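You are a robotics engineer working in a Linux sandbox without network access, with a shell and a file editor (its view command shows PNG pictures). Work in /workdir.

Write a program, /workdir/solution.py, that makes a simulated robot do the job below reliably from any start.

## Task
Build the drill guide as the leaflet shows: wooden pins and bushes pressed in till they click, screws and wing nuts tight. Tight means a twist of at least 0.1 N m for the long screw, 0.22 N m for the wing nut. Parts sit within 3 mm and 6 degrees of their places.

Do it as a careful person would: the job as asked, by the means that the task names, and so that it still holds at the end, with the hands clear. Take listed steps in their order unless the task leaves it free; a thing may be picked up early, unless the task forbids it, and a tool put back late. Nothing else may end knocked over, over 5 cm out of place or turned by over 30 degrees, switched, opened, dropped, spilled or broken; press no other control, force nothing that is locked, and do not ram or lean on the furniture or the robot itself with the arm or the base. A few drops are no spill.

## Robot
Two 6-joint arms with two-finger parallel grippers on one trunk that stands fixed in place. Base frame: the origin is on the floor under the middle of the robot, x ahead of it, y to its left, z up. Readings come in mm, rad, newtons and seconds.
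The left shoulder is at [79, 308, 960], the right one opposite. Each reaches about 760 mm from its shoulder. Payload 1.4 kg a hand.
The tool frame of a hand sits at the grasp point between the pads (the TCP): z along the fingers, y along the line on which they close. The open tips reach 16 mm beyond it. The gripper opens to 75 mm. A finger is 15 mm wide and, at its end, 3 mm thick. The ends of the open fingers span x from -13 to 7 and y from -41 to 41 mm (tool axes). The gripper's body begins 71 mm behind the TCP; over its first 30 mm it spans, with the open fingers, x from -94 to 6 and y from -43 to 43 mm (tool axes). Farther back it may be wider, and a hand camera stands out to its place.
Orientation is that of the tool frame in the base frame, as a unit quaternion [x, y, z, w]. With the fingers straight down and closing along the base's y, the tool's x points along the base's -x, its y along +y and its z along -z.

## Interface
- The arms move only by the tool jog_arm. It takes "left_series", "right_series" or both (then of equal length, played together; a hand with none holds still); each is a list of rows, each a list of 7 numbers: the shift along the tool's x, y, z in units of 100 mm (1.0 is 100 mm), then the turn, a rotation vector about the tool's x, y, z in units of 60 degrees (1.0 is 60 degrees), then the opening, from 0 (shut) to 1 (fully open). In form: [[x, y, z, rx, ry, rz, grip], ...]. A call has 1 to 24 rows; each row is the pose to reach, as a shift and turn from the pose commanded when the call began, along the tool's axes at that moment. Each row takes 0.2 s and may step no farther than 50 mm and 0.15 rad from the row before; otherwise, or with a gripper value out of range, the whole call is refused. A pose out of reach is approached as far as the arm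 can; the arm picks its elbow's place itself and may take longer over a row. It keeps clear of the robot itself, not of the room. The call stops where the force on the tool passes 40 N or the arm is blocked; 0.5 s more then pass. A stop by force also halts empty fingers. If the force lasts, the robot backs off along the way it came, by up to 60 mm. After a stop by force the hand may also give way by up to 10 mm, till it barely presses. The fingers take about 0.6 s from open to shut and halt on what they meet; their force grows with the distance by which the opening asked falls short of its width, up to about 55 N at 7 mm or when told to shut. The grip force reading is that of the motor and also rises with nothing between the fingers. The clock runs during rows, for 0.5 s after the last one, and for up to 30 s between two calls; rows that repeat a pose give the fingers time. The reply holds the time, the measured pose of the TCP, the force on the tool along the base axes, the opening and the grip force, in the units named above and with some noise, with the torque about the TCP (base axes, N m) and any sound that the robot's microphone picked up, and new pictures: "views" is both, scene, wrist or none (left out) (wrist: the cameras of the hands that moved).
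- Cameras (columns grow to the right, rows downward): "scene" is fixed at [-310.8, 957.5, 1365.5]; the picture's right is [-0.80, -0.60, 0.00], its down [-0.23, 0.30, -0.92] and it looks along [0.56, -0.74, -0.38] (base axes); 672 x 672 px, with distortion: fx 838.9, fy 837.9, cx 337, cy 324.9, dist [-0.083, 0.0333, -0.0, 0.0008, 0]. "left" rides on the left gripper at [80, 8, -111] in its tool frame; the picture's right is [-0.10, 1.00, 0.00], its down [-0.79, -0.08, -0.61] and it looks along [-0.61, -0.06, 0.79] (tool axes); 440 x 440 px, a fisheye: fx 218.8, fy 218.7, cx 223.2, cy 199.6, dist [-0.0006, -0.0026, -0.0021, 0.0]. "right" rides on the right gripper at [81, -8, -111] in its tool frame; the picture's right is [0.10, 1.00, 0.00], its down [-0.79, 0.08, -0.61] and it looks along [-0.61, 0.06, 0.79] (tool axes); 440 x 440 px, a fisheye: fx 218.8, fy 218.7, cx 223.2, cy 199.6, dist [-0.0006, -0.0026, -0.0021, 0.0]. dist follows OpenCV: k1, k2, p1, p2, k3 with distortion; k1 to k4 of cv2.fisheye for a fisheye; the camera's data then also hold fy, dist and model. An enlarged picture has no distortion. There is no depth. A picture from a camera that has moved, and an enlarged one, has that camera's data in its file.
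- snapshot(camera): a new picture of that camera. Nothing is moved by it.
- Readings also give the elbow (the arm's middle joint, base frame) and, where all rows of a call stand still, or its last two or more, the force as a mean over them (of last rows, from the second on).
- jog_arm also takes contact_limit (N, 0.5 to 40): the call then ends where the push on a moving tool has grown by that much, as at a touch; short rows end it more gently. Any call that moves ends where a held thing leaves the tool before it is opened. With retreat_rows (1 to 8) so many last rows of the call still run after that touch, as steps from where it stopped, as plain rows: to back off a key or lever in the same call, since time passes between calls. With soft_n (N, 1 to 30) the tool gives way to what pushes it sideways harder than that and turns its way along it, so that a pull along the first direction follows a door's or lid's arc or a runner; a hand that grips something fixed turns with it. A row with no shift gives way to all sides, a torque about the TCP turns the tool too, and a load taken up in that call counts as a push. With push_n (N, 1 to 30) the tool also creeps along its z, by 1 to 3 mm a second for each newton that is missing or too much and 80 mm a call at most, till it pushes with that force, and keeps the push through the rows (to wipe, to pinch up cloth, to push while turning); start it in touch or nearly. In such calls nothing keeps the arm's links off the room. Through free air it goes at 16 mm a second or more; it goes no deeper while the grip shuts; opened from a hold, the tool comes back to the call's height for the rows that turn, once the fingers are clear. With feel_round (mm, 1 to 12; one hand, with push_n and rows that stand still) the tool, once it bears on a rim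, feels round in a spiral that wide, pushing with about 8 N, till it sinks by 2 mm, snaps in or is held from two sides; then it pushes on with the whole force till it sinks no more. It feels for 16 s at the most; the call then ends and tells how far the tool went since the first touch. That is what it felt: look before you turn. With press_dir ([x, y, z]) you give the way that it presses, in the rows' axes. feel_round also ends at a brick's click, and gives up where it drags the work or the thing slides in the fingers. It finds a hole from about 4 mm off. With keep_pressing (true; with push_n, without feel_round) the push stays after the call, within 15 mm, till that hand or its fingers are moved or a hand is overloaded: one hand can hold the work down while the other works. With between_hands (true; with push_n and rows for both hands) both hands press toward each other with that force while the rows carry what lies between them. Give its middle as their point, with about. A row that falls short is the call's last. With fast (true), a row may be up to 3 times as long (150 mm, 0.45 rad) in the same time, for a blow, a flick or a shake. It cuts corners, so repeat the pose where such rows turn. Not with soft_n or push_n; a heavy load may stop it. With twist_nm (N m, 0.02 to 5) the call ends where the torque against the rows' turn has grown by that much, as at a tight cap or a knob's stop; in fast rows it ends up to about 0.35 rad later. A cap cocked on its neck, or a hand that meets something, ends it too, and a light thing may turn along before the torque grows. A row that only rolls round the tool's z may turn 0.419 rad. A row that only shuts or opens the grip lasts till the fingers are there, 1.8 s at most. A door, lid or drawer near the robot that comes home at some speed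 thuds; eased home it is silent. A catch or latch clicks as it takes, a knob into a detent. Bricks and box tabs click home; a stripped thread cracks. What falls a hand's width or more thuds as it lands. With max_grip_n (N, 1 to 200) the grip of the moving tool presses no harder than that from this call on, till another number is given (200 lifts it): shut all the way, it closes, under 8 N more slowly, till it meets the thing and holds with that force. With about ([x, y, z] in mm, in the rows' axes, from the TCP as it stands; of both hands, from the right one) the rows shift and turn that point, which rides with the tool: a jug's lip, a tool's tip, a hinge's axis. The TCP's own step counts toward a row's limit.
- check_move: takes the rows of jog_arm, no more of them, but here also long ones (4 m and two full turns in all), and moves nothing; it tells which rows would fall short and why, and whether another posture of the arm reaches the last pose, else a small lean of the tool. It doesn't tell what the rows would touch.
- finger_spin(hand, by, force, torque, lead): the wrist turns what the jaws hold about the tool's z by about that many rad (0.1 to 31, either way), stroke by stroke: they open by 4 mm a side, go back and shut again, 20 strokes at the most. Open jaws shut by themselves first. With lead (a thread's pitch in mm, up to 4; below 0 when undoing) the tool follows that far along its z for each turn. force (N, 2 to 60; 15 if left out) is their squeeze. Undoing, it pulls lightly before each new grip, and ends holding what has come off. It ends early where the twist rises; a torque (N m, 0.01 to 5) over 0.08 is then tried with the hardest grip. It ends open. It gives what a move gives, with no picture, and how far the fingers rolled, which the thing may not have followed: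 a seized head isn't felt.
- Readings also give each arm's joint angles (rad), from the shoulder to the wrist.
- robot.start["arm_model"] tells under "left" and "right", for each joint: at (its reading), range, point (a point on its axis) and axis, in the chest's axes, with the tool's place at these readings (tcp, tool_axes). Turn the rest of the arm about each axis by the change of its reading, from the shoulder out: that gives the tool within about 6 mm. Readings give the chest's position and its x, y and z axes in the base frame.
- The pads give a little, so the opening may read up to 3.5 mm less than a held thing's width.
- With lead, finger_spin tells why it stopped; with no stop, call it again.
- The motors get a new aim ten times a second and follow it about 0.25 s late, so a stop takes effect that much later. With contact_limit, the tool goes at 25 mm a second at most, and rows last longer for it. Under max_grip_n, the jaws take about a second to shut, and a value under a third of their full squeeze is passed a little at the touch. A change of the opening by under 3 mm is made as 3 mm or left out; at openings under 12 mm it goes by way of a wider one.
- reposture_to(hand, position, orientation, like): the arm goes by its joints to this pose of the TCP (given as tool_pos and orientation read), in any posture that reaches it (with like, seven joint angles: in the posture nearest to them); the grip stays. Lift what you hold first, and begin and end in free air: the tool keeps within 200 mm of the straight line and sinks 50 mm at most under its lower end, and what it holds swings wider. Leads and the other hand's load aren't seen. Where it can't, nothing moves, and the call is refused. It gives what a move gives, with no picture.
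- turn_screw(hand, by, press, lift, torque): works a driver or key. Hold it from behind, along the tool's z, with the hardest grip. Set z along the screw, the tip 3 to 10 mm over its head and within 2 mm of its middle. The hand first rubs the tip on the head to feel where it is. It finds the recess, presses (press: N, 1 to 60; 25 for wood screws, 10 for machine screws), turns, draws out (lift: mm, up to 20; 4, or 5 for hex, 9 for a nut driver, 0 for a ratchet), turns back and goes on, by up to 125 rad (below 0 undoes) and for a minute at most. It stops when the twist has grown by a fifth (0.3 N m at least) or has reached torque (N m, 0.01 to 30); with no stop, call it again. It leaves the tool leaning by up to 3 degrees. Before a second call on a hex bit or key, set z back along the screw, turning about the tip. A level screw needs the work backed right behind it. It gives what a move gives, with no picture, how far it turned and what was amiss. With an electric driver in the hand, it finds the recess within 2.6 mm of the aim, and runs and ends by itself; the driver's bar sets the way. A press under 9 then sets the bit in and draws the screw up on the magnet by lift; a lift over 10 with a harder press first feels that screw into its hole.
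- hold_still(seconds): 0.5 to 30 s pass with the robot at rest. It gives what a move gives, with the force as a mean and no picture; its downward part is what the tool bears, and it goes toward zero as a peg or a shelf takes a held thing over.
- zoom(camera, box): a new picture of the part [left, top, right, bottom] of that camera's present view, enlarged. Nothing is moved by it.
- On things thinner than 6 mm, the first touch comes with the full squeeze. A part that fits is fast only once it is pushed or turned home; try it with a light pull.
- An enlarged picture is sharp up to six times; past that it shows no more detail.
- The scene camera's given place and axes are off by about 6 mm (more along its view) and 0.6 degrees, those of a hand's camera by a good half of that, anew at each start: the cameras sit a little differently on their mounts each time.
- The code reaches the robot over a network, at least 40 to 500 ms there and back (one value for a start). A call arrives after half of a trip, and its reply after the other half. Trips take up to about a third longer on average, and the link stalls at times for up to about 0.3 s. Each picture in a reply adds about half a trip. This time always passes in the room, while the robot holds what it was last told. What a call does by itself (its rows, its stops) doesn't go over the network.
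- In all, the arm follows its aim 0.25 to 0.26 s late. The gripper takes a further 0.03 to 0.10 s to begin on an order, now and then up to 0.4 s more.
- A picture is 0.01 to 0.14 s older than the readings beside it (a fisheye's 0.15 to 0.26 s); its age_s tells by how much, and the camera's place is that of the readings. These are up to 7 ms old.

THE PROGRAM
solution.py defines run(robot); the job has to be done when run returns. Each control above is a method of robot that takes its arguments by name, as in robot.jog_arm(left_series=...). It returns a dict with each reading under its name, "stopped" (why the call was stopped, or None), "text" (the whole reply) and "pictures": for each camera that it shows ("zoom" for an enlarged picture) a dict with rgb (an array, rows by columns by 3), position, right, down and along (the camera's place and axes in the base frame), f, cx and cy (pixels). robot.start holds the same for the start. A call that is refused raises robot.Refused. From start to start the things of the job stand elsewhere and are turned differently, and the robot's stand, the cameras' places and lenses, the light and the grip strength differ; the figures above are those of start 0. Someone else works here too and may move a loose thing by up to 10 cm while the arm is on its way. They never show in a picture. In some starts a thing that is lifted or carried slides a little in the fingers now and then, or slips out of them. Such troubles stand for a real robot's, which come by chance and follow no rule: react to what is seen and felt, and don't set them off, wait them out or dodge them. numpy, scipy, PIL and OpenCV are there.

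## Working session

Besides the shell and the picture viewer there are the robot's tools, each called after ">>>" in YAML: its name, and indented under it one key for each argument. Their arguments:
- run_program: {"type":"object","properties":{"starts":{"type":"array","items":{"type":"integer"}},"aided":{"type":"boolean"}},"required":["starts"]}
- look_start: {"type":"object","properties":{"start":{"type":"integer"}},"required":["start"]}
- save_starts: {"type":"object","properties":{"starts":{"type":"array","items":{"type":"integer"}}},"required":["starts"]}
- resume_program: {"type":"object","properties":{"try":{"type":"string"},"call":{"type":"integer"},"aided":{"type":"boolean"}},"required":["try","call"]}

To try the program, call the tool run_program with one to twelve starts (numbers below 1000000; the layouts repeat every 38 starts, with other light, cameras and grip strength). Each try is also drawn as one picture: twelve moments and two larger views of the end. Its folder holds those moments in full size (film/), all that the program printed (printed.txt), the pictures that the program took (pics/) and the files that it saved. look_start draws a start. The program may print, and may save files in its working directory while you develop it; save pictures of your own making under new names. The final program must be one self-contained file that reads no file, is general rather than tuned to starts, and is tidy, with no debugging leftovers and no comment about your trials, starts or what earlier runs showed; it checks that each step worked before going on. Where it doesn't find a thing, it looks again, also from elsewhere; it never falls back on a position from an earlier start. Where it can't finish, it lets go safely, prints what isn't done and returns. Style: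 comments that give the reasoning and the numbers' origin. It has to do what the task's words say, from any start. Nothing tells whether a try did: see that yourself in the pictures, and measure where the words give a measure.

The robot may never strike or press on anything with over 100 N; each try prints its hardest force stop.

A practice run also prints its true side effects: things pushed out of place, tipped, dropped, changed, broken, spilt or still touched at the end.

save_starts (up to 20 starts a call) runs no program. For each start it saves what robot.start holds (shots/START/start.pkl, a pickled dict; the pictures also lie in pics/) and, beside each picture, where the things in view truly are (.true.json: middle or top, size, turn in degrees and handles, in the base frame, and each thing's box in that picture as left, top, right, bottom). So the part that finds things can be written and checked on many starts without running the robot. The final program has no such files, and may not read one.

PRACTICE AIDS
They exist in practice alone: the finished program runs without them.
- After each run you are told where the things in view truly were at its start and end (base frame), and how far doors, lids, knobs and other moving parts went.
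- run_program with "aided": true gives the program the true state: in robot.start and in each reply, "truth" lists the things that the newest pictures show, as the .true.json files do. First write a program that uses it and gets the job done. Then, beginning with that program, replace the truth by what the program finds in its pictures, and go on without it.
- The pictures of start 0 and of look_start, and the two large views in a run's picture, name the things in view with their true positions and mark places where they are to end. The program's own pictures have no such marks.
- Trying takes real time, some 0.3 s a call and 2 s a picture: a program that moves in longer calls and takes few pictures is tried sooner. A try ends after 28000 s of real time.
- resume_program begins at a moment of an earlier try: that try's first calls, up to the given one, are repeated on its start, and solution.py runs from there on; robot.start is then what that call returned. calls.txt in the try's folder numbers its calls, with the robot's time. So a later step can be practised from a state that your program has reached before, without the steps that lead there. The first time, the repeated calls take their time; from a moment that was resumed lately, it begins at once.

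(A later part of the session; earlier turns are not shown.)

```bash
cd /workdir; cat src/40_views* src/45_fit* src/50_cell*
```

```text
# ======================================================================================
# Pictures
# ======================================================================================

def camera_pose(picture):
    axes = np.c_[picture["right"], picture["down"], picture["along"]]
    return pose(picture["position"], Rotation.from_matrix(axes).as_matrix())


def bent(lens, angle):
    return angle * (1 + sum(k * angle ** (2 * i + 2) for i, k in enumerate(lens["dist"])))


def centre_of(lens):
    """cx and cy count from the picture's corner, arrays from the middle of the first pixel."""
    return np.array([lens["cx"], lens["cy"]]) - 0.5


def project(lens, points):
    """Pixels of points given in the camera's frame."""
    if lens.get("model") == "fisheye":
        off_axis = np.maximum(np.hypot(points[:, 0], points[:, 1]), 1e-9)
        scale = bent(lens, np.arctan2(off_axis, points[:, 2])) / off_axis
    else:
        scale = 1 / np.maximum(points[:, 2], 1e-3)
    return points[:, :2] * scale[:, None] * (lens["f"], lens.get("fy", lens["f"])) + centre_of(lens)


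class View:
    """A picture of a hand camera, with the camera's true pose."""

    def __init__(self, arm, picture):
        self.arm, self.lens, self.rgb = arm, picture, picture["rgb"]
        self.q = joints_for(shifted(camera_pose(picture), -arm.foot) @ inverse(arm.mount))
        self.torques = weight_torques(self.q)
        self.opening, self.field = arm.width(), None
        self.hand = [faces_of(piece) for piece in finger_pieces(self.opening) + HAND_PIECES]
        self.update()

    def update(self):
        """Takes up the arm's present calibration."""
        self.tool = self.arm.flange(self.q, self.torques, self.arm.errors)
        self.pose = self.tool @ self.arm.eye()
        self.eye = self.pose[:3, 3]

    def pixels(self, points):
        return project(self.lens, place(inverse(self.pose), points))

    def rays(self, pixels):
        lens = self.lens
        flat = (pixels - centre_of(lens)) / (lens["f"], lens.get("fy", lens["f"]))
        radius = angle = np.linalg.norm(flat, axis=1)
        if lens.get("model") == "fisheye":
            for _ in range(3):
                angle = angle + radius - bent(lens, angle)
        else:
            angle = np.arctan(radius)
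        return np.c_[unit(flat) * np.sin(angle)[:, None], np.cos(angle)] @ self.pose[:3, :3].T

    def on_plane(self, pixels, z):
        rays = self.rays(pixels)
        return self.eye + rays * ((z - self.eye[2]) / np.minimum(rays[:, 2], -1e-3))[:, None]

    def scale(self, point):
        """Pixels per mm at a point."""
        return self.lens["f"] / np.linalg.norm(point - self.eye, axis=-1)

    def shows(self, points, margin=1.0, border=4):
        """Which points lie in the picture and are not behind the hand itself (mm of margin)."""
        pixels = self.pixels(points)
        seen = ((pixels > border) & (pixels < np.array(self.rgb.shape[1::-1]) - 1 - border)).all(1)
        seen &= unit(points - self.eye) @ self.pose[:3, 2] > 0.5  # the fisheye's rim is black
        if margin is not None:
            back = inverse(self.tool)
            seen[seen] = ~screened(place(back, points[seen]), place(back, self.eye), self.hand, -margin)
        return seen


def dark_spots(view):
    """Pixels of round dark spots: peaks of the smaller curvature of the brightness."""
    brightness = np.log(view.rgb.max(2).astype(np.float32) + 15)
    best = 0
    for size in (1.2, 1.8, 2.6, 3.8, 5.5):
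        smooth = cv2.GaussianBlur(brightness, (0, 0), size)
        xx, yy, xy = (cv2.Sobel(smooth, -1, dx, dy) / 4 for dx, dy in ((2, 0), (0, 2), (1, 1)))
        best = np.maximum(best, size ** 2 * ((xx + yy) / 2 - np.hypot((xx - yy) / 2, xy)))
    rows, columns = np.nonzero((best == cv2.dilate(best, np.ones((5, 5)))) & (best > 0.06))
    return np.c_[columns, rows].astype(float)


def find_pattern(view, spots, holes, z, least, yaw_limit=np.pi, stretch=0.15):
    """Looks for a pattern of holes on a level top at height z, before the camera is trusted.

    Pairs of spots are tried as pairs of holes; the best trials are then fitted with a
    homography's affine part, which takes up a few degrees of camera error. Returns the
    pattern's pose, the holes that were matched and their pixels, or None.
    """
    points = view.on_plane(spots, z)
    keep = (np.linalg.norm(points - view.eye, axis=1) < 2.0 * (view.eye[2] - z)) & view.shows(points, 4)
    spots, found = spots[keep], points[keep, :2] @ (1, 1j)
    model = holes[:, :2] @ (1, 1j)
    trials = []
    for i, j in itertools.combinations(range(len(model)), 2):
        if 60 < abs(model[j] - model[i]) < 170:
            ratio = (found[None] - found[:, None]) / (model[j] - model[i])
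            a, b = np.nonzero((abs(abs(ratio) - 1) < stretch) & (abs(np.angle(ratio)) <= yaw_limit))
            trials += list(found[a, None] + ratio[a, b, None] * (model - model[i]))
    if not trials:
        return None
    trials = np.array(trials)
    misses = np.array([abs(column[:, None] - found).min(1) for column in trials.T])
    best = None
    terms = np.c_[np.ones(len(model)), model, 0.02 * model.conj()]
    for guess in trials[np.argsort(-np.exp(-(misses / 4) ** 2).sum(0))[:12]]:
        for limit in (6, 4, 3):
            distance = abs(guess[:, None] - found)
            nearest, matched = distance.argmin(1), distance.min(1) < limit
            if matched.sum() < least:
                break
            answer = np.linalg.lstsq(np.vstack([terms[matched], [0, 0, 0.1]]),
                                     np.r_[found[nearest[matched]], 0], rcond=None)[0]
            guess = terms @ answer
        else:
            score = np.exp(-(distance.min(1) / 3) ** 2).sum()
            if best is None or score > best[0]:
                T = flat_pose(answer[0].real, answer[0].imag, z - holes[0, 2], np.angle(answer[1]))
                best = score, T, holes[matched, :3], spots[nearest[matched]]
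    return best and best[1:]


PLAN_X, PLAN_Y = np.arange(300, 680.0), np.arange(-575, 460.0)  # a plan has one cell per mm


def mat_samples(view):
    """The colours (as logarithms) that a picture has over the mat, of the mat or of what lies on it."""
    points = block(PLAN_X[PLAN_X > MAT_X[0]][2::4], np.arange(MAT_Y[0] + 4, MAT_Y[1], 4), (MAT,))
    points = points[view.scale(points) * unit(view.eye - points)[:, 2] > 0.3]
    columns, rows = np.rint(view.pixels(points[view.shows(points, 3)])).astype(int).T
    return np.log(view.rgb[rows, columns] + 8.0)


def likest(colours, colour):
    """The median of the third of the colours that are nearest to one in hue."""
    off = np.ptp(colours - colour, axis=1)
    return np.median(colours[off <= np.quantile(off, 1 / 3)], 0)


def mat_colour(views):
    """How one camera renders the mat: it is the commonest colour in a tour over all of it."""
    colours = np.vstack([mat_samples(view) for view in views])
    return functools.reduce(lambda colour, _: likest(colours, colour), range(5), np.median(colours, 0))


def plan_view(view, z):
    """The picture redrawn from above on the level z, and how finely (px per mm) it shows each cell.

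    Colours are logarithms relative to the mat's, which takes out exposure and colour cast.
    """
    coarse = block(PLAN_X[2::5], PLAN_Y[2::5], (z,))
    shape = len(PLAN_X) // 5, len(PLAN_Y) // 5

    def fine(values):
        return cv2.resize(values.reshape(*shape, -1).astype(np.float32), (len(PLAN_Y), len(PLAN_X)))

    colour = np.log(cv2.remap(view.rgb, fine(view.pixels(coarse)), None, cv2.INTER_CUBIC) + np.float32(8))
    detail = fine(view.scale(coarse) * unit(view.eye - coarse)[:, 2]) * (fine(view.shows(coarse, 3)) > 0.99)
    samples = mat_samples(view)
    if len(samples) < 200:
        return colour, 0 * detail
    return colour - likest(samples, view.arm.mat_colour).astype(np.float32), detail


def distance_plan(pieces):
    """For each cell of a plan, how far (mm) it is from lying under one of the convex pieces."""
    mask = np.zeros((len(PLAN_X), len(PLAN_Y)), np.uint8)
    for corners in pieces:
        cells = np.rint(corners[:, 1::-1] - (PLAN_Y[0], PLAN_X[0])).astype(np.int32)
        cv2.fillConvexPoly(mask, cv2.convexHull(cells), 1)
    return cv2.distanceTransform(1 - mask, cv2.DIST_L2, 5)


def read_plan(plan, points):
    cells = np.clip(np.rint(points[..., :2] - (PLAN_X[0], PLAN_Y[0])), 0, np.subtract(plan.shape, 1)).astype(int)
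    return plan[cells[..., 0], cells[..., 1]]


def mosaic(views, z, known=()):
    """One plan from many pictures, each cell from those that show it best.

    The known pieces are left out. Returns the plan and which of its cells are seen at all.
    """
    total, weights = 0, 1e-9
    for view in views:
        colour, detail = plan_view(view, z)
        stretch = [(view.eye[2] - z) / np.clip(view.eye[2] - corners[:, 2:], 30, view.eye[2] - z) for corners in known]
        detail = detail * (distance_plan([view.eye + (corners - view.eye) * s for corners, s in zip(known, stretch)]) > 3)
        total, weights = total + colour * detail[..., None] ** 6, weights + detail ** 6
    return total / weights[..., None], weights > 0.3 ** 6


# ======================================================================================
# Fitting shapes to the edges in pictures
# ======================================================================================

def edge_field(view):
    """Per pixel, the 2 x 2 tensor of the squared colour gradient, in units of the grain.

    Dividing by the local brightness makes an edge as strong in the hand's shadow as in the
    light. Hue counts more than brightness, as a shadow on the grey mat has no edge in it.
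    """
    if view.field is None:
        red, green, blue = view.rgb.astype(np.float32).transpose(2, 0, 1)
        grey, size = (red + green + blue) / 3, 0.7 if view.lens.get("model") == "fisheye" else 1.2
        planes = [cv2.GaussianBlur(grey, (0, 0), size)]
        planes += [1.5 * cv2.GaussianBlur(channel - green, (0, 0), 1.3 * size) for channel in (red, blue)]
        gx, gy = (np.array([cv2.Sobel(plane, -1, *order) for plane in planes]) for order in ((1, 0), (0, 1)))
        field = np.array([(gx * gx).sum(0), (gx * gy).sum(0), (gy * gy).sum(0)])
        field /= (cv2.GaussianBlur(grey, (0, 0), 8 * size) + 25) ** 2
        view.field = field / max(np.median((field[0] + field[2])[40:180, 60:380]), 1e-4)
    return view.field


def edge_strength(view, pixels, normals):
    """How much more the colour changes across a line than along it."""
    xx, xy, yy = (map_coordinates(plane, np.moveaxis(pixels, -1, 0)[::-1], order=1) for plane in edge_field(view))
    nx, ny = normals[..., 0], normals[..., 1]
    across = np.maximum(xx * nx * nx + 2 * xy * nx * ny + yy * ny * ny, 0)
    return np.maximum(np.sqrt(across) - 0.7 * np.sqrt(np.maximum(xx + yy - across, 0)), 0)


def credit(strength):
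    """0 for grain, towards 1 for a clear edge, so that one bright edge cannot outvote the rest."""
    return strength ** 2 / (strength ** 2 + 2.5 ** 2)


def visible_edges(solid, T, view, cover=(), most=260):
    """Edge points in the solid's frame, and their normals in the picture.

    cover: (solid, pose) pairs that may stand in front. None: not even the hand does.
    """
    points, along = solid.edges(place(inverse(T), view.eye))
    keep = view.shows(place(T, points), None if cover is None else 0.6)
    for other, there in cover or ():
        back = inverse(there)
        keep &= ~screened(place(back @ T, points), place(back, view.eye), other.pieces, 0.05)
    keep = np.nonzero(keep)[0]
    keep = keep[::len(keep) // most + 1]
    tangent = unit(view.pixels(place(T, points[keep] + 0.1 * along[keep])) - view.pixels(place(T, points[keep])))
    return points[keep], tangent[:, ::-1] * (1, -1)


def freedom(shifts=(), turns=()):
    """Ways in which a pose is uncertain: shifts (mm) and turns (rad), each as long as its spread."""
    return np.array([np.r_[v, 0, 0, 0] for v in shifts] + [np.r_[0, 0, 0, v] for v in turns])


def nearest_edges(view, pixels, normals, span):
    """For each pixel, the way along its normal to the best edge within about `span`, and its worth."""
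    steps = np.linspace(-1.5, 1.5, 25) * span
    profile = edge_strength(view, pixels[:, None] + steps[:, None] * normals[:, None], normals[:, None])
    before, here, after = profile[:, :-2], profile[:, 1:-1], profile[:, 2:]
    worth = credit(here) * (here >= np.maximum(before, after)) * np.exp(-0.5 * (steps[1:-1] / span) ** 2)
    pick = np.arange(len(pixels)), worth.argmax(1)
    nudge = 0.5 * (after - before)[pick] / np.maximum((2 * here - before - after)[pick], 1e-6)
    return steps[1:-1][pick[1]] + np.clip(nudge, -1, 1) * (steps[1] - steps[0]), worth[pick]


def fit(solid, T, views, free, reach=2.0, cover=(), pivot=None):
    """Moves a solid, within `free`, till its edges lie on those of the pictures.

    reach is how far off (mm) the edges may be at first. Returns the pose and the share of
    its visible edges that the pictures bear out.
    """
    centre = place(T, solid.middle) if pivot is None else pivot
    amounts, support = np.zeros(len(free)), 0.0

    def moved(u):
        twist = u @ free
        return shifted(swung(T, centre, twist[3:]), twist[:3])

    for width in np.geomspace(reach, min(reach, 0.35), 7):
        now = moved(amounts)
        nudged = [moved(amounts + 0.01 * step) for step in np.eye(len(free))]
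        slopes, offsets, weights, worths = [], [], [], []
        for view in views:
            points, normals = visible_edges(solid, now, view, cover)
            if len(points) >= 8:
                pixels, span = view.pixels(place(now, points)), max(width * view.scale(centre), 1.2)
                offset, worth = nearest_edges(view, pixels, normals, span)
                slope = [((view.pixels(place(other, points)) - pixels) * normals).sum(1) / 0.01 for other in nudged]
                slopes.append(np.array(slope).T / span)
                offsets.append(offset / span)
                # Neighbouring samples share their errors: a picture counts as 60 of them.
                weights.append(9 * worth * min(1, 60 / len(points)))
                worths.append(worth)
        if not slopes:
            return T, 0.0
        slope, offset, weight = np.vstack(slopes), np.concatenate(offsets), np.concatenate(weights)
        change = np.zeros(len(free))
        for _ in range(4):
            trust = weight / (1 + 6 * (offset - slope @ change) ** 2)
            change = np.linalg.solve(slope.T * trust @ slope + np.eye(len(free)), slope.T * trust @ offset - amounts)
        amounts, support = amounts + change, np.concatenate(worths).mean()
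    return moved(amounts), support


def edge_maps(view, blur):
    """Edge credit for eight directions of the normal, widened by `blur` pixels."""
    xx, xy, yy = edge_field(view)
    maps = []
    for angle in np.arange(8) * np.pi / 8:
        nx, ny = np.float32(np.cos(angle)), np.float32(np.sin(angle))
        across = np.maximum(xx * nx * nx + 2 * xy * nx * ny + yy * ny * ny, 0)
        strength = np.maximum(np.sqrt(across) - np.sqrt(np.maximum(xx + yy - across, 0)), 0)
        maps.append(cv2.GaussianBlur(credit(strength), (0, 0), blur))
    return np.array(maps)


def search(solid, guesses, views, shifts, cover=(), keep=3, most=90):
    """Scores each guessed pose at each shift by the edges under it. Returns the best, one per guess."""
    step = np.sort(np.linalg.norm(shifts - shifts[0], axis=1))[1]
    # Where the edges leave a shift open, as along a slab, the least one is to win.
    scores = np.tile(-0.04 * (shifts ** 2).sum(1) / (shifts ** 2).sum(1).max(), (len(guesses), 1))
    for view in views:
        maps = edge_maps(view, max(0.6, 0.45 * step * view.scale(place(guesses[0], solid.middle))))
        for T, score in zip(guesses, scores):
            points, normals = visible_edges(solid, T, view, cover, most)
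            if len(points) >= 8:
                there = place(T, points)
                pixels = view.pixels(there)
                slopes = np.array([view.pixels(there + axis) - pixels for axis in np.eye(3)])
                pixels = np.rint(pixels + np.tensordot(shifts, slopes, 1)).astype(int)
                pixels = np.clip(pixels, 0, np.array(maps.shape[:0:-1]) - 1)
                bins = np.rint(np.arctan2(normals[:, 1], normals[:, 0]) * 8 / np.pi).astype(int) % 8
                score += maps[bins, pixels[..., 1], pixels[..., 0]].sum(1) / max(len(points), 30)
    return [shifted(guesses[i], shifts[scores[i].argmax()]) for i in np.argsort(-scores.max(1), kind="stable")[:keep]]


def grid(reach, step, first=X, second=Y):
    steps = np.arange(-np.ceil(reach / step), np.ceil(reach / step) + 1) * step
    return np.array([a * first + b * second for a in steps for b in steps if np.hypot(a, b) <= reach + step])


def view_grid(view, point, reach, step, rise):
    """Shifts that move a point evenly over the picture, each the likeliest one that does so.

    rise: how uncertain the point's height is, for 1 mm that its place is.
    """
    ray = unit(point - view.eye)
    across = unit(np.cross(ray, view.pose[:3, 1]) * (1, 1, 0))
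    upward = unit(np.cross(across, ray))
    likeliest = upward * (1, 1, rise ** 2)
    return grid(reach, step, across, likeliest / (likeliest @ upward))


# ======================================================================================
# Keeping clear of things
# ======================================================================================

def with_margins(*groups):
    """Rows of (x, y, z, margin, side): side tells which finger a point moves with."""
    return np.vstack([np.c_[points, np.full(len(points), margin), np.full(len(points), side)]
                      for points, margin, side in groups])


# The farther from the fingertips, the less exactly a point's place is known.
SHUT = finger_pieces(0)
HAND_SKIN = with_margins((skin(SHUT[0], 3), 0, -1), (skin(SHUT[3], 3), 0, 1),
                         *[(skin(SHUT[i], 7), margin, side) for i, margin, side in ((1, 1.5, -1), (2, 4, -1), (4, 1.5, 1), (5, 4, 1))],
                         *[(skin(piece, 11), 5, 0) for piece in HAND_PIECES + CAMERA_PIECES])
FINGER_SKIN = HAND_SKIN[HAND_SKIN[:, 4] != 0]
BODY_SKIN = np.vstack([skin(piece, 45) for piece in (HAND_PIECES[0], CAMERA_PIECES[0])])
WRIST_SKIN = with_margins((skin(block((-40, 112), (-38, 38), (-40, 88)), 16), 10, 0))  # on the wrist pitch link


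def finger_points(opening):
    return FINGER_SKIN[:, :3] + np.outer(FINGER_SKIN[:, 4], Y * opening / 2)


class Thing:
    """A loose part: what kind it is, where it lies and, once it is built in, its seat."""

    def __init__(self, kind, T):
        self.kind, self.solid, self.pose, self.seat = kind, SOLIDS[kind], T, None
        self.lost = False  # then the pose is only a guess
        self.clicked, self.fast = False, False
        self.failures = 0  # tries that came to nothing since it was last put down elsewhere

    @property
    def middle(self):
        return place(self.pose, self.solid.middle)

    @property
    def pieces(self):
        return [place(self.pose, corners) for corners in self.solid.parts]


class Obstacles:
    """Convex pieces standing on the bench."""

    FIXED = [(faces_of(piece), piece) for piece in SUPPORTS + FURNITURE]

    def __init__(self, things, fixed=True, caution=1.0):
        self.caution = caution
        self.pieces = self.FIXED * fixed + [(faces @ inverse(thing.pose), place(thing.pose, corners)) for thing in things
                                            for faces, corners in zip(thing.solid.pieces, thing.solid.parts)]
        self.low, self.high = (np.reshape([bound(corners, 0) for _, corners in self.pieces], (-1, 3)) for bound in (np.min, np.max))

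    def heights(self):
        """A map of the tops, with a cell for 2 mm, that starts at x = 0 and y = -800."""
        heights = np.zeros((500, 800), np.float32)
        for i in np.argsort(self.high[:, 2]):
            cells = np.int32(self.pieces[i][1][:, 1::-1] / 2 + (400, 0))
            cv2.fillConvexPoly(heights, cv2.convexHull(cells), self.high[i, 2])
        return heights

    def under_body(self, tools):
        """A quick test, for a stack of tool poses, that nothing reaches up to the hand's body."""
        x, y, z = np.moveaxis(tools[:, :3, :3] @ BODY_SKIN.T + tools[:, :3, 3:], 1, 0)
        return (z > self.heights[np.clip(x // 2, 0, 499).astype(int), np.clip(y // 2 + 400, 0, 799).astype(int)] + 3).all(1)

    def clearance(self, points, margins=0.0, enough=12.0):
        """The least room that the points have beyond their margins, counted up to `enough`."""
        margins = np.broadcast_to(margins, len(points))
        reach = enough + margins.max()
        across = np.ascontiguousarray(points.T)
        low, high = self.low[:, :, None] - reach, self.high[:, :, None] + reach
        for i in np.nonzero(((low[..., 0] < across.max(1)) & (high[..., 0] > across.min(1))).all(1))[0]:
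            near, faces = ((across > low[i]) & (across < high[i])).all(0), self.pieces[i][0]
            if near.any():
                enough = min(enough, ((faces[:, :3] @ across[:, near] + faces[:, 3:]).max(0) - margins[near]).min())
        return enough

    def around(self, arm, T, opening, load=None):
        """The room round a hand at T, and round the points (tool frame) of what it carries."""
        points = HAND_SKIN[:, :3] + np.outer(HAND_SKIN[:, 4], Y * opening / 2)
        wrist = shifted(chain(joints_for(shifted(T, -arm.base())))[3], arm.base())
        # With less caution the margins shrink towards a brush of 2 mm, which the soft arm takes with under 1 N.
        room = min(self.clearance(place(frame, rows), self.caution * (margins + 2) - 2)
                   for frame, rows, margins in ((T, points, HAND_SKIN[:, 3]), (wrist, WRIST_SKIN[:, :3], WRIST_SKIN[:, 3])))
        if T[0, 3] - arm.base()[0] < 345:
            room = min(room, arm.off_body(T) - 3)
        return room if load is None else min(room, self.clearance(place(T, load)))


class Cell:
    """The two arms and all that is known of the bench."""

    def __init__(self, robot):
        latest = dict(robot.start)
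        self.left, self.right = self.arms = [Arm(robot, name, latest) for name in ("left", "right")]
        self.things = []
        self.lane = []  # convex pieces: the board's way, which is to be kept free
        self.caution = 1.0  # the share of the margins round the hands that is kept; less where they leave no way

    def all(self, kind):
        return [thing for thing in self.things if thing.kind == kind]

    @property
    def board(self):
        return self.all("board")[0]

    def loose(self):
        """The small parts that are not built in."""
        return [thing for thing in self.things if not thing.seat and thing.kind not in SLABS]

    def on_board(self):
        """The board, what is built onto it and what lies on it."""
        def rides(thing):
            local = place(inverse(self.board.pose), thing.middle)
            return thing.seat or (abs(local[:2]) < self.board.solid.high[:2]).all() and local[2] > 21

        return [thing for thing in self.things if thing is self.board or rides(thing)]

    def move(self, thing, T):
        """Takes up a new pose of a thing. If it is part of the work, all of the work goes with it."""
        change = T @ inverse(thing.pose)
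        for other in self.on_board() if thing is self.board or thing.seat else [thing]:
            other.pose = change @ other.pose

    def obstacles(self, *without):
        held = [arm.held for arm in self.arms]
        return Obstacles([thing for thing in self.things if thing not in held + list(without)], caution=self.caution)

    def other(self, arm):
        return self.right if arm is self.left else self.left

    def home(self, arm):
        """Up and to its own side, where the arm is out of the other one's way."""
        return pose(arm.base() + (215, 40 * arm.side + 35, 20), hand_axes(0, 0))

    def park(self, arm):
        if gap(arm.pose(), self.home(arm))[0] > 25:
            self.travel(arm, self.home(arm), alone=False)

    def route(self, arm, start, goal):
        """Poses from start to goal: up, across by the joints, and down; as low as is free.

        Returns the roomiest way that was tried, and by how much (mm) its room falls short.
        """
        obstacles = self.obstacles()
        load = arm.held and place(arm.hold, arm.held.solid.skin)

        def room(T):
            return obstacles.around(arm, T, arm.opening, load) if arm.slack(T) > 0 else -50

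        def raised(T, height, pull):
            """Far out it has to be drawn in to get up, and close to the robot pushed out."""
            inward = unit((arm.base() - T[:3, 3]) * (1, 1, 0))
            return shifted(T, Z * max(height - T[2, 3], 0) + inward * pull * (1 if T[0, 3] > arm.errors[0] + 380 else -0.6))

        def straight(A, B):
            count = int(np.ceil(gap(A, B)[0] / 15))
            return [blend(A, B, (i + 1) / count) for i in range(count)]

        least = [min(6, room(T) - 0.5) for T in (start, goal)]
        lowest, best = min(start[2, 3], goal[2, 3]), (None, np.inf)
        for rise, pull in sorted(itertools.product((0, 25, 50, 80, 120, 170, 230), (0, 25, 60, 120)), key=sum):
            up, down = (raised(T, lowest + rise, pull) for T in (start, goal))
            a, b = arm.joints(up), arm.joints(down)
            count = int(np.ceil(max(abs(b - a) @ (500, 500, 400, 220, 170, 45) / 45, abs(b - a).sum() / 0.17, 1)))
            across = [arm.true_pose(chain(a + (b - a) * (i + 1) / count)[-1]) for i in range(count)]
            legs = straight(start, up), across, straight(down, goal)
            needs, lack = (least[0], 6 if count > 2 else min(least), least[1]), 0.0
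            for T, need in ((T, need) for leg, need in zip(legs, needs) for T in leg):
                lack = max(lack, need - room(T))
                if lack >= best[1]:
                    break
            else:
                best = [T for leg in legs for T in leg], lack
            if best[1] == 0:
                break
        return best

    def spread(self, arm, opening):
        """Sets the opening for the next move, once the fingers are clear of what lies between and beside them."""
        obstacles = self.obstacles()
        swept = np.vstack([finger_points(width) for width in np.linspace(arm.opening, opening, 5)])
        for _ in range(3):
            if abs(opening - arm.opening) < 3 or obstacles.clearance(place(arm.pose(), swept)) > 5:
                break
            arm.rise(8)
        arm.opening = opening

    def travel(self, arm, goal, opening=None, alone=True):
        if alone:
            self.park(self.other(arm))
        if opening is not None:
            self.spread(arm, opening)
        for _ in range(2):
            poses, lack = self.route(arm, arm.pose(), goal)
            if lack > 0:
                there, back = self.route(arm, arm.pose(), self.home(arm)), self.route(arm, self.home(arm), goal)
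                if max(there[1], back[1]) < lack:
                    poses, lack = there[0] + back[0], max(there[1], back[1])
            stopped = lack > 4 or arm.follow(poses)
            if not stopped:
                return
        arm.barred.append(goal)
        raise NoWay(f"no free way for the {arm.name} hand") if lack > 4 else Trouble(f"the {arm.name} arm was stopped: {stopped}")

    def viewpoint(self, arm, x, y, z, yaw, lean):
        """The asked pose, or one drawn back and leant forward till it is free and in reach.

        All of the hand stays 20 mm over the studs, the tallest of the things that may not be known yet.
        """
        obstacles = self.obstacles()
        for back in range(0, 200, 15):
            inward = unit((arm.base() - (x, y, z)) * (1, 1, 0))
            T = pose((x, y, z + back / 4) + back * inward, hand_axes(yaw, lean + back / 8))
            T = shifted(T, Z * max(MAT + 70 - lowest_of_hand(T[None], 75)[0], 0))
            if arm.slack(T) > 0.08 and obstacles.around(arm, T, 75) >= 12 and not arm.is_barred(T):
                return T
        return None
```

```bash
cd /workdir; cat src/60_parts* src/65_grasps*
```

```text
# ======================================================================================
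# Finding the loose parts
# ======================================================================================

# The tilts (degrees from upright) at which each kind can rest: on an end, on its side,
# on head and tip, or leaning on something.
TILTS = {
    "blue bush": (0, 25, 48, 72, 90, 180), "red bush": (0, 25, 48, 72, 90, 180),
    "index pin": (0, 30, 55, 75, 90, 180), "screw": (86, 70, 100), "pin": (90, 0),
    "wing nut": (90, 0, 60, 115), "stop block": (0,), "washer": (0, 30), "fence": (0,), "plate": (0,),
}
PAINTED = {"blue bush", "red bush", "index pin", "stop block"}
ROUND = {"blue bush", "red bush", "index pin", "screw", "pin", "washer"}


def floor_at(cell, points, *without):
    """The height of what lies under each point: table, mat, or a slab lying on the mat."""
    on_mat = (points[:, 0] > MAT_X[0]) & (points[:, 1] > MAT_Y[0]) & (points[:, 1] < MAT_Y[1])
    height = np.where(on_mat, MAT, TABLE)
    for thing in cell.things:
        if thing.kind in ("board", "fence", "plate") and thing not in without:
            corners = thing.solid.parts[0]
            local = place(inverse(thing.pose), points)
            top = thing.pose[2, 3] + corners[:, 2].max()
            above = (abs(local[:, :2]) < corners[:, :2].max(0)).all(1) & (points[:, 2] > top - 6)
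            height = np.where(above, np.maximum(height, top), height)
    return height


def let_down(cell, kind, T, *without):
    """A part's pose moved straight up or down till it touches what it lies on."""
    for x, y, z in WASHER_PLACES:
        if kind == "washer" and np.hypot(T[0, 3] - x, T[1, 3] - y) < 14 and abs(T[2, 2]) > 0.95:
            return shifted(T, Z * (z - T[2, 3]))
    floor = floor_at(cell, place(T, SOLIDS[kind].middle[None]), *without)[0]
    return shifted(T, Z * (floor - place(T, SOLIDS[kind].corners)[:, 2].min()))


def resting(cell, kind, middle, tilt, yaw, *without, roll=0):
    """A part rolled about its z axis, tilted about its y axis, turned (degrees), and let down at a place."""
    axes = Rotation.from_euler("ZYZ", (yaw, tilt, roll), degrees=True).as_matrix()
    return let_down(cell, kind, pose(middle, axes) @ pose(-SOLIDS[kind].middle), *without)


def rest_poses(cell, kind, middle, *without):
    """All the ways in which a part may rest about a place."""
    step = {"screw": 5, "stop block": 6}.get(kind, 15)
    poses = []
    for tilt in TILTS[kind]:
        level = tilt % 180 == 0
        yaws = [0] if level and kind in ROUND else range(0, 180 if level else 360, step)
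        rolls = (0, -18, 18) if (kind, tilt) == ("wing nut", 90) else (0,)  # it rolls till a wing touches
        poses += [resting(cell, kind, middle, tilt, yaw, *without, roll=roll) for yaw in yaws for roll in rolls]
    return poses


def tilt_of(T):
    return np.degrees(np.arccos(np.clip(T[2, 2], -1, 1)))


def resting_freedom(kind, T, rays):
    """How a resting part's pose is uncertain. Along the rays it may move to make up for its size."""
    turns = [] if kind in ROUND else [0.15 * Z]
    if 10 < tilt_of(T) < 170:
        tipping = unit(np.cross(Z, T[:3, 2]))
        turns = [0.15 * Z, 0.1 * tipping] if kind in ROUND else [0.15 * Z, 0.01 * tipping, 0.03 * T[:3, 2]]
    return freedom((4 * X, 4 * Y, *rays), turns)


def neighbours(cell, thing, middle, reach=70):
    """What may hide a part at this place, for `cover`."""
    near = [other for other in cell.things if other is not thing
            and np.linalg.norm(other.middle - middle) < other.solid.radius + reach]
    return [(other.solid, other.pose) for other in near] + [(RACK_SHAPES, np.eye(4))]


def painted(kind, logs, glare=0.0):
    """Where colours (logarithms of red, green and blue) are those of a kind's paint or wood."""
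    red, green, blue = np.moveaxis(logs, -1, 0)
    return {"blue bush": np.minimum(blue - red - 0.45, blue - green - 0.15),
            "index pin": np.minimum(green - blue - 0.65, 0.4 - red + green),
            "pin": np.minimum(red - blue - 0.25, green)}.get(kind, red - green - 0.55) > -glare


def sureness(kind, T, support, views, cover):
    """0 to 1: the support of a pose, less where little of the part shows or its colour is missing."""
    solid, shares, colours = SOLIDS[kind], [], []
    for view in views:
        edges = solid.edges(place(inverse(T), view.eye))[0]
        shares.append(len(visible_edges(solid, T, view, cover, len(edges) + 1)[0]) / len(edges))
        if kind in PAINTED:
            head = solid.parts[-1]
            points = place(T, np.vstack([head.mean(0) + (head - head.mean(0)) * (s, s, 0.9) for s in (0.55, 0.85)]))
            seen = view.shows(points) & ~screened(place(inverse(T), points), place(inverse(T), view.eye), solid.pieces[:-1])
            for other, there in cover:
                seen &= ~screened(place(inverse(there), points), place(inverse(there), view.eye), other.pieces)
            columns, rows = np.rint(view.pixels(points[seen])).astype(int).T
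            colours += list(painted(kind, np.log(view.rgb[rows, columns] + 8.0), glare=0.25))
    colour = np.sum(colours) / (len(colours) + 1) if kind in PAINTED else 1
    return support * np.sqrt(min(np.mean(shares) / 0.8, 1)) * min(0.15 + colour, 1)


def recognise(cell, kind, middle, views, shifts, thing=None):
    """The rest pose near a place that the pictures bear out best, and how sure that is."""
    solid, cover = SOLIDS[kind], neighbours(cell, thing, middle)
    others = cell.obstacles(thing)

    def refined(T):
        # A part's size in a picture is a poor guide to its range (3 % are 4 mm): what it rests on tells that.
        ray = unit(sum(unit(middle - view.eye) for view in views))
        T, support = fit(solid, T, views, resting_freedom(kind, T, [ray]), 2, cover)
        if 0.5 < tilt_of(T) < 12:  # nothing rests at so slight a tilt
            return refined(let_down(cell, kind, swung(T, place(T, solid.middle), np.cross(T[:3, 2], Z)), thing))
        farther = (let_down(cell, kind, T, thing) - T)[2, 3] / ray[2]
        rests = shifted(T, ray * farther)
        # The camera's place is good to some 3 mm, so the part may seem that far inside something.
        inside = max(-others.clearance(place(rests, solid.skin)) - 3, 0)
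        balanced = kind == "wing nut" and abs(T[2, 1]) < 0.15 and tilt_of(T) > 75  # level wings are rare
        return rests, sureness(kind, T, support, views, cover) - 0.08 * inside - 0.03 * max(abs(farther) - 6, 0) - 0.04 * balanced

    guesses = search(solid, rest_poses(cell, kind, middle, thing), views, shifts, cover, keep=12)
    if thing:
        guesses += search(solid, [let_down(cell, kind, thing.pose, thing)], views, shifts, cover)
    return max(map(refined, guesses), key=lambda result: result[1])


def peaks(values, spacing, least, most):
    """The highest values of a plan, a spacing apart, with their places."""
    values, found = values.copy(), []
    while len(found) < most and values.max() > least:
        i, j = np.unravel_index(values.argmax(), values.shape)
        found.append((values[i, j], np.array([PLAN_X[i], PLAN_Y[j], 0])))
        cv2.circle(values, (int(j), int(i)), spacing, 0, -1)
    return found


def disc(size):
    return cv2.getStructuringElement(cv2.MORPH_ELLIPSE, (size, size))


def gleams(plan, seen):
    """0 to 1 for bare metal: it is bluer than the mat, and has narrow highlights, as no shadow has."""
    # What runs on for 70 mm along x or y is the mat's edge or grain, so it is taken away.
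    odd = [plan - median_filter(plan[::2, ::2], size).repeat(2, 0).repeat(2, 1)[:, :len(PLAN_Y)]
           for size in ((35, 1, 1), (1, 35, 1))]
    hue = np.min([cv2.GaussianBlur(d @ (-0.4, -0.6, 1), (0, 0), 0.8) for d in odd], 0)
    narrow = cv2.morphologyEx(np.float32(np.where(seen, plan[..., 1], 3)), cv2.MORPH_TOPHAT, disc(9))
    highlight = np.min([narrow] + [abs(d[..., 1]) for d in odd], 0)
    seen = seen & (PLAN_X[:, None] > MAT_X[0] + 1) & (PLAN_Y > MAT_Y[0] + 3) & (plan @ (-1, 0, 1) < 0.5)
    return np.float32(np.clip(np.maximum(hue, 0) / 0.07 + highlight / 0.3 - 0.2, 0, 1) * seen)


def likely_places(cell, kind, views, most, slab=None):
    """Where a plan of the mat, or of a slab's top, shows a kind's colour or, for bare metal, a gleam of its shape."""
    level = slab.pieces[0][:, 2].max() if slab else MAT
    known = [piece for thing in cell.things for piece in thing.pieces if piece[:, 2].max() > level + 1]
    plan, seen = mosaic(views, level + (4 if kind == "screw" else 10), known + FURNITURE)
    if slab:
        seen &= distance_plan(slab.pieces[:1]) < 1
    return [(likeness, point + Z * (level + 10)) for likeness, point in likely_cells(kind, plan * seen[..., None] if slab else plan, seen, most)]


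def likely_cells(kind, plan, seen, most):
    if kind in ("wing nut", "washer"):
        return peaks(cv2.GaussianBlur(gleams(plan, seen), (0, 0), 7), 28, 0.15, most)
    if kind == "screw":
        values, streaks = gleams(plan, seen), []
        x, y = np.mgrid[-20:21, -20:21]
        for yaw in np.radians(np.arange(0, 180, 12)):
            along, across = abs(x * np.cos(yaw) + y * np.sin(yaw)), abs(y * np.cos(yaw) - x * np.sin(yaw))
            bar, flanks = (along < 17) & (across < 2.6), (along < 14) & (across > 6) & (across < 12)
            streaks.append(cv2.filter2D(values, -1, np.float32(bar / bar.sum() - 1.5 * flanks / flanks.sum())))
        return peaks(np.max(streaks, 0), 22, 0.12, most)
    colour = painted(kind, plan)
    # Stop blocks and red bushes differ in size: only a block, its hole filled, holds a 31 mm disc.
    wide = cv2.morphologyEx(np.uint8(binary_fill_holes(colour)), cv2.MORPH_OPEN, disc(31))
    colour = wide if kind == "stop block" else colour & (cv2.dilate(wide, disc(25)) == 0)
    size = 12 if kind == "stop block" else 5
    return peaks(cv2.GaussianBlur(np.float32(colour), (0, 0), size), 3 * size, 0.2, most)


def best_views(views, point, count=3):
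    around = point + circle(12, 0, count=6)
    merit = [view.shows(around).mean() ** 2 * view.scale(point) * unit(view.eye - point)[2] for view in views]
    return [views[i] for i in np.argsort(merit)[::-1][:count] if merit[i] > 0.6 * max(merit) > 0]


def find_parts(cell, kind, count, views, on_slabs=False):
    """Up to `count` parts of a kind that the cell does not know of yet, the clearest first."""
    found, places = [], likely_places(cell, kind, views, count + 3)
    for slab in (thing for thing in cell.things if on_slabs and thing.kind in SLABS):
        places += likely_places(cell, kind, views, 2, slab)
    for likeness, middle in places:
        chosen = best_views(views, middle)
        if chosen:
            T, support = recognise(cell, kind, middle, chosen, grid(10, 1.5))
            found.append((likeness * support, T))
    things = []
    for _, T in sorted(found, key=lambda result: -result[0]):
        thing = Thing(kind, T)
        if all(np.linalg.norm(thing.middle - other.middle) > 14 for other in things + cell.things):
            things.append(thing)
    return things[:count]


# ======================================================================================
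# Choosing grasps
# ======================================================================================

# Where the pads take a part: the height on its axis, the axis along which they close, the
# width there, and how much worse that is than the first choice. A grip from end to end
# cannot set a part upright; it serves to fetch one that lies awkwardly. A washer that lies
# flat on the mat gets only the very ends of the pads.
BUSH_GRIPS = [(19, Y, 18, 0), (16.5, Y, 18, 0.2), (5, Y, 11.5, 1), (10.5, Z, 21, 3)]
GRIPS = {
    "pin": [(36, Y, 10, 0), (22, Y, 10, 1), (22, Z, 44, 3)],
    "blue bush": BUSH_GRIPS, "red bush": BUSH_GRIPS,
    "index pin": [(31.5, Y, 20, 0), (17, Y, 12, 2), (20.5, Z, 41, 4)],
    "screw": [(26, Y, 6, 0), (20, Y, 6, 0.4), (39.5, Y, 11, 3), (21, Z, 42, 4)],
    "wing nut": [(16.5, Y, 38.4, 0), (5.75, Z, 11.5, 0)],
    "washer": [(1, Y, 24, 0), (3, Y, 24, 3)],
    "stop block": [(13, Y, 36, 0), (13, X, 49, 0.3)],
    "fence": [(12, X, 30, 0)], "plate": [(7.5, X, 50, 0)],
}
# Where on the pads (x and z of the tool), and how much worse: low parts get only a corner.
PADS = [(0, 10, 0), (0, 12.5, 0.3), (3, 13.5, 0.6), (-2.5, 13.5, 0.6), (4.3, 15, 1.2), (-3.5, 15, 1.2)]
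LEANS = np.r_[-39:-27:3, -27:42:6, 42:57:3, 57, 63]
SKEWS = (-35, -18, 18, 35)  # degrees, for a part that no hand gets at squarely
SPINS = np.array([flat_pose(0, 0, 0, angle) for angle in np.radians(np.arange(0, 360, 15))])


def lean_of(T):
    return np.degrees(np.arctan2(-T[..., 2, 0], -T[..., 2, 2]))


def strain(arm, T):
    """How awkward tool poses (a stack) are; infinite where they are out of reach.

    At a lean of 15 degrees the fingertips are straight under the wrist, which suits pushing
    and turning. Near a joint's limit or a straight elbow the arm settles less exactly.
    """
    slack = arm.slack(T)
    cost = ((lean_of(T) - 15) / 30) ** 2 + np.minimum((T[..., 2, 1] / 0.3) ** 2, 3) + 3 * np.maximum(1 - slack / 0.45, 0) ** 2
    clear = pose(25 * Z) @ T  # a hand with one finger under the part is also drawn back
    clear[..., :2, 3] -= 24 * T[..., :2, 2] * (abs(T[..., 2:3, 1]) > 0.7)
    return np.where(np.minimum(slack, arm.slack(clear)) > 0.04, cost, np.inf)


def fine_strain(arm, T):
    """As strain, for finding a hole: past 28 degrees of lean the camera sees its rim nearly edge on."""
    return 1.5 * strain(arm, T) + np.maximum(lean_of(T) - 28, 0) ** 2 / 40


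def turning_strain(arm, T):
    """As fine_strain, for a hand that goes on to turn what it holds clockwise, by half a turn if it can."""
    later = [T.copy() for _ in range(4)]
    for i, turned in enumerate(later):
        turned[..., :3, :3] = turn(-Z * (i + 1) * np.pi / 4) @ T[..., :3, :3]
    return fine_strain(arm, T) + 2.5 * np.logical_or.accumulate([arm.slack(turned) < 0.08 for turned in later]).sum(0)


def ease(arm, points, measure=strain):
    """The least strain with which an arm gets its fingertips to each point."""
    tools = np.array([pose(axes=hand_axes(yaw, lean)) for yaw in range(-90, 91, 30) for lean in range(5, 56, 10)])
    tools = np.tile(tools, (len(points), 1, 1, 1))
    tools[..., :3, 3] = points[:, None] + 25 * Z
    return np.minimum(measure(arm, tools).min(1), 50)


def cramp(obstacles, arm, T, opening):
    """How tight it is round a hand that comes down to T. Its tips may get close to what is below."""
    if arm.is_barred(T) or obstacles.around(arm, T, opening) < 0.2:
        return np.inf
    room = min(obstacles.around(arm, shifted(T, height * Z), opening) for height in (3, 20))
    return 3 * max(1 - room / 3, 0) ** 2 if room > 0.2 else np.inf


def flips(kind, T):
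    """The poses in which a part looks the same as at T, spins of round parts aside."""
    axes = {"stop block": (X, Y, Z), "fence": (Z,), "wing nut": (Z,), "pin": (Y,), "washer": (Y,)}.get(kind, ())
    return [T] + [T @ swung(np.eye(4), SOLIDS[kind].middle, np.pi * axis) for axis in axes]


def nearest_alike(kind, T, other):
    """Of the poses in which a part looks as at T, the one that is turned least from another."""
    if kind not in ROUND:
        return min(flips(kind, T), key=lambda A: gap(A, other)[1])
    T = max(flips(kind, T), key=lambda A: A[:3, 2] @ other[:3, 2])
    mix = T[:3, :2].T @ other[:3, :2]
    return T @ flat_pose(0, 0, 0, np.arctan2(mix[1, 0] - mix[0, 1], mix[0, 0] + mix[1, 1]))


class Places:
    """The poses in which a part may be put down, each with how much worse it is than the best."""

    def __init__(self, cell, thing, poses, costs=0.0, early=0.0, measure=strain, later=lambda i: 0.0):
        """early: the hand may let go that much (mm) before the part is down.

        later: a further cost of the i-th pose that is too slow to be worked out for all of them.
        """
        self.poses, self.costs, self.later = np.array(poses), np.broadcast_to(costs, len(poses)), functools.cache(later)
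        self.obstacles, self.early, self.strain = cell.obstacles(thing), early, measure
        floor = place(self.poses[0], thing.solid.corners)[:, 2].min()
        self.beside = Obstacles([other for other in cell.things if other is not thing and other.kind not in SLABS
                                 and (not other.seat or other.middle[2] > floor)], False)

    def bounds(self, arm, hold):
        """What each costs with this hold at the least, before the room round the hand is looked at."""
        return self.strain(arm, self.tools(hold)) + self.costs

    def tools(self, hold):
        return pose(Z * self.early) @ self.poses @ inverse(hold)

    def best(self, arm, hold, opening):
        """The cost and the pose of the best one for this hold, or infinity and None."""
        tools, best = self.tools(hold), (np.inf, None)
        order = np.nonzero(lowest_of_hand(tools, 0) > MAT - 2)[0]
        costs = np.full(len(tools), np.inf)
        costs[order] = self.strain(arm, tools[order]) + self.costs[order]
        order = np.argsort(costs)[:min(np.isfinite(costs).sum(), 300)]
        order = (i for i in order[self.obstacles.under_body(tools[order])] if np.isfinite(self.later(i)))
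        for i in itertools.islice(order, 20):
            if costs[i] >= best[0]:
                break
            T = tools[i]
            # The fingers may take a part up to 6 mm deeper than planned; their heels then come down on its neighbours.
            snug = self.beside.clearance(place(shifted(T, -6 * Z), finger_points(opening)), enough=2)
            cost = costs[i] + self.later(i) + cramp(self.obstacles, arm, T, opening) + min(2 - snug, 6)
            best = (cost, self.poses[i]) if cost < best[0] else best
        return best


class Grasp:
    """An arm, the pose of its tool and its opening, and the part's pose in the shut fingers."""

    def __init__(self, arm, T, opening, width, hold, cost):
        self.arm, self.pose, self.opening, self.width, self.hold, self.cost = arm, T, opening, width, hold, cost


def closing_frames(kind, T, axis):
    """The part's like poses whose closing axis is near enough to level, each with that axis."""
    frames = flips(kind, T)
    if kind in ROUND and 15 < tilt_of(T) < 165:  # it is the same at any roll
        frames = [A @ flat_pose(0, 0, 0, np.arctan(A[2, 1] / (A[2, 0] + 1e-9))) for A in frames]
    if kind in ROUND and axis is Y:
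        pairs = [(A @ spin, 1) for A in frames for spin in SPINS]
    else:
        pairs = itertools.product(frames, (1, -1))
    return [(A, sign * A[:3, :3] @ axis) for A, sign in pairs if abs(A[2, :3] @ axis) < 0.55]


def candidates(thing, skews):
    """All grasps of a part: tool poses, the part's poses once gripped, widths and costs.

    A skew is an angle by which the closing fingers turn the part on the mat.
    """
    rows = []
    leant = [(pose(axes=turn(-Y * np.radians(lean))) @ pose((-x, 0, -z)), cost) for lean in LEANS for x, z, cost in PADS]
    for (height, axis, width, cost), skew in itertools.product(GRIPS[thing.kind], skews):
        aligned = swung(thing.pose, place(thing.pose, Z * height), Z * np.radians(skew))
        for A, closing in closing_frames(thing.kind, aligned, axis):
            risk, above = abs(skew) / 8, np.eye(4)
            if thing.kind == "wing nut" and axis is Z:
                above = pose(-5 * Z)  # between the wings there is no room for a finger
            elif thing.kind == "wing nut" and tilt_of(A) > 45:
                # One wing lies on the floor. At half the nut's roll a finger gets there, but it may well roll on.
                closing, risk = unit(closing * (1, 1, 0.5)), risk + 10
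            across = unit(np.cross(closing, -Z))
            upright = pose(place(A, Z * height), np.c_[across, closing, np.cross(across, closing)]) @ above
            rows += [(upright @ offset, A, width, cost + worse + risk) for offset, worse in leant]
    return map(np.array, zip(*rows))


def lowest_of_hand(tools, widths, drop=0.0):
    """The height of the hand's lowest point for each tool pose. Its body may hang `drop` over an edge."""
    fingers = (tools[:, 2, :3] @ np.vstack(SHUT).T).min(1) - abs(tools[:, 2, 1]) * widths / 2
    body = (tools[:, 2, :3] @ np.vstack(HAND_PIECES + CAMERA_PIECES).T).min(1) - 5
    return tools[:, 2, 3] + np.minimum(fingers, body + drop)


def choose_grasp(cell, thing, places, skews=(0,)):
    """The best grasp with which a part can be both taken and put in one of the places, or None."""
    obstacles, itself = cell.obstacles(thing), Obstacles([thing], fixed=False)
    alone = Obstacles([Thing(thing.kind, np.eye(4))], fixed=False)
    tools, parts, widths, costs = candidates(thing, skews)
    floor = floor_at(cell, thing.middle[None], thing)[0]
    costs = np.where((lowest_of_hand(tools, widths, floor - TABLE) > floor) & obstacles.under_body(tools), costs, np.inf)
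    # After failures, a changing preference for some heading keeps the same grasp from being tried for ever.
    costs = costs + min(thing.failures, 2) * (1 + tools[:, :2, :2].sum(2) @ circle(0.7, 0, count=5)[2 * thing.failures % 5, :2])
    priors = np.array([costs + strain(arm, tools) for arm in cell.arms])
    best, least, placing = None, np.inf, {}
    for side, i in zip(*np.unravel_index(np.argsort(priors, None), priors.shape)):
        if priors[side, i] >= least:
            break
        arm, T, width, hold = cell.arms[side], tools[i], widths[i], inverse(tools[i]) @ parts[i]
        key = (side, *np.rint(hold[:3] * (20, 20, 20, 1)).flat)
        if key not in placing and alone.clearance(place(inverse(hold), finger_points(width + 1.5))) < 0.3:
            placing[key] = np.inf
        for extra, worse in ((10, 0), (6, 0.5), (22, 0.5), (34, 1)):
            cost, opening = priors[side, i] + worse, min(width + extra, 75)
            if cost + placing.get(key, 0) < least and itself.clearance(place(T, finger_points(opening))) > 2.4:
                cost += cramp(obstacles, arm, T, opening)
                if cost < least and key not in placing:
                    placing[key] = places.best(arm, hold, width + 6)[0]
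                if cost + placing.get(key, 0) < least:
                    least = cost + placing[key]
                    best = Grasp(arm, T, opening, width, hold, least)
    return best
```

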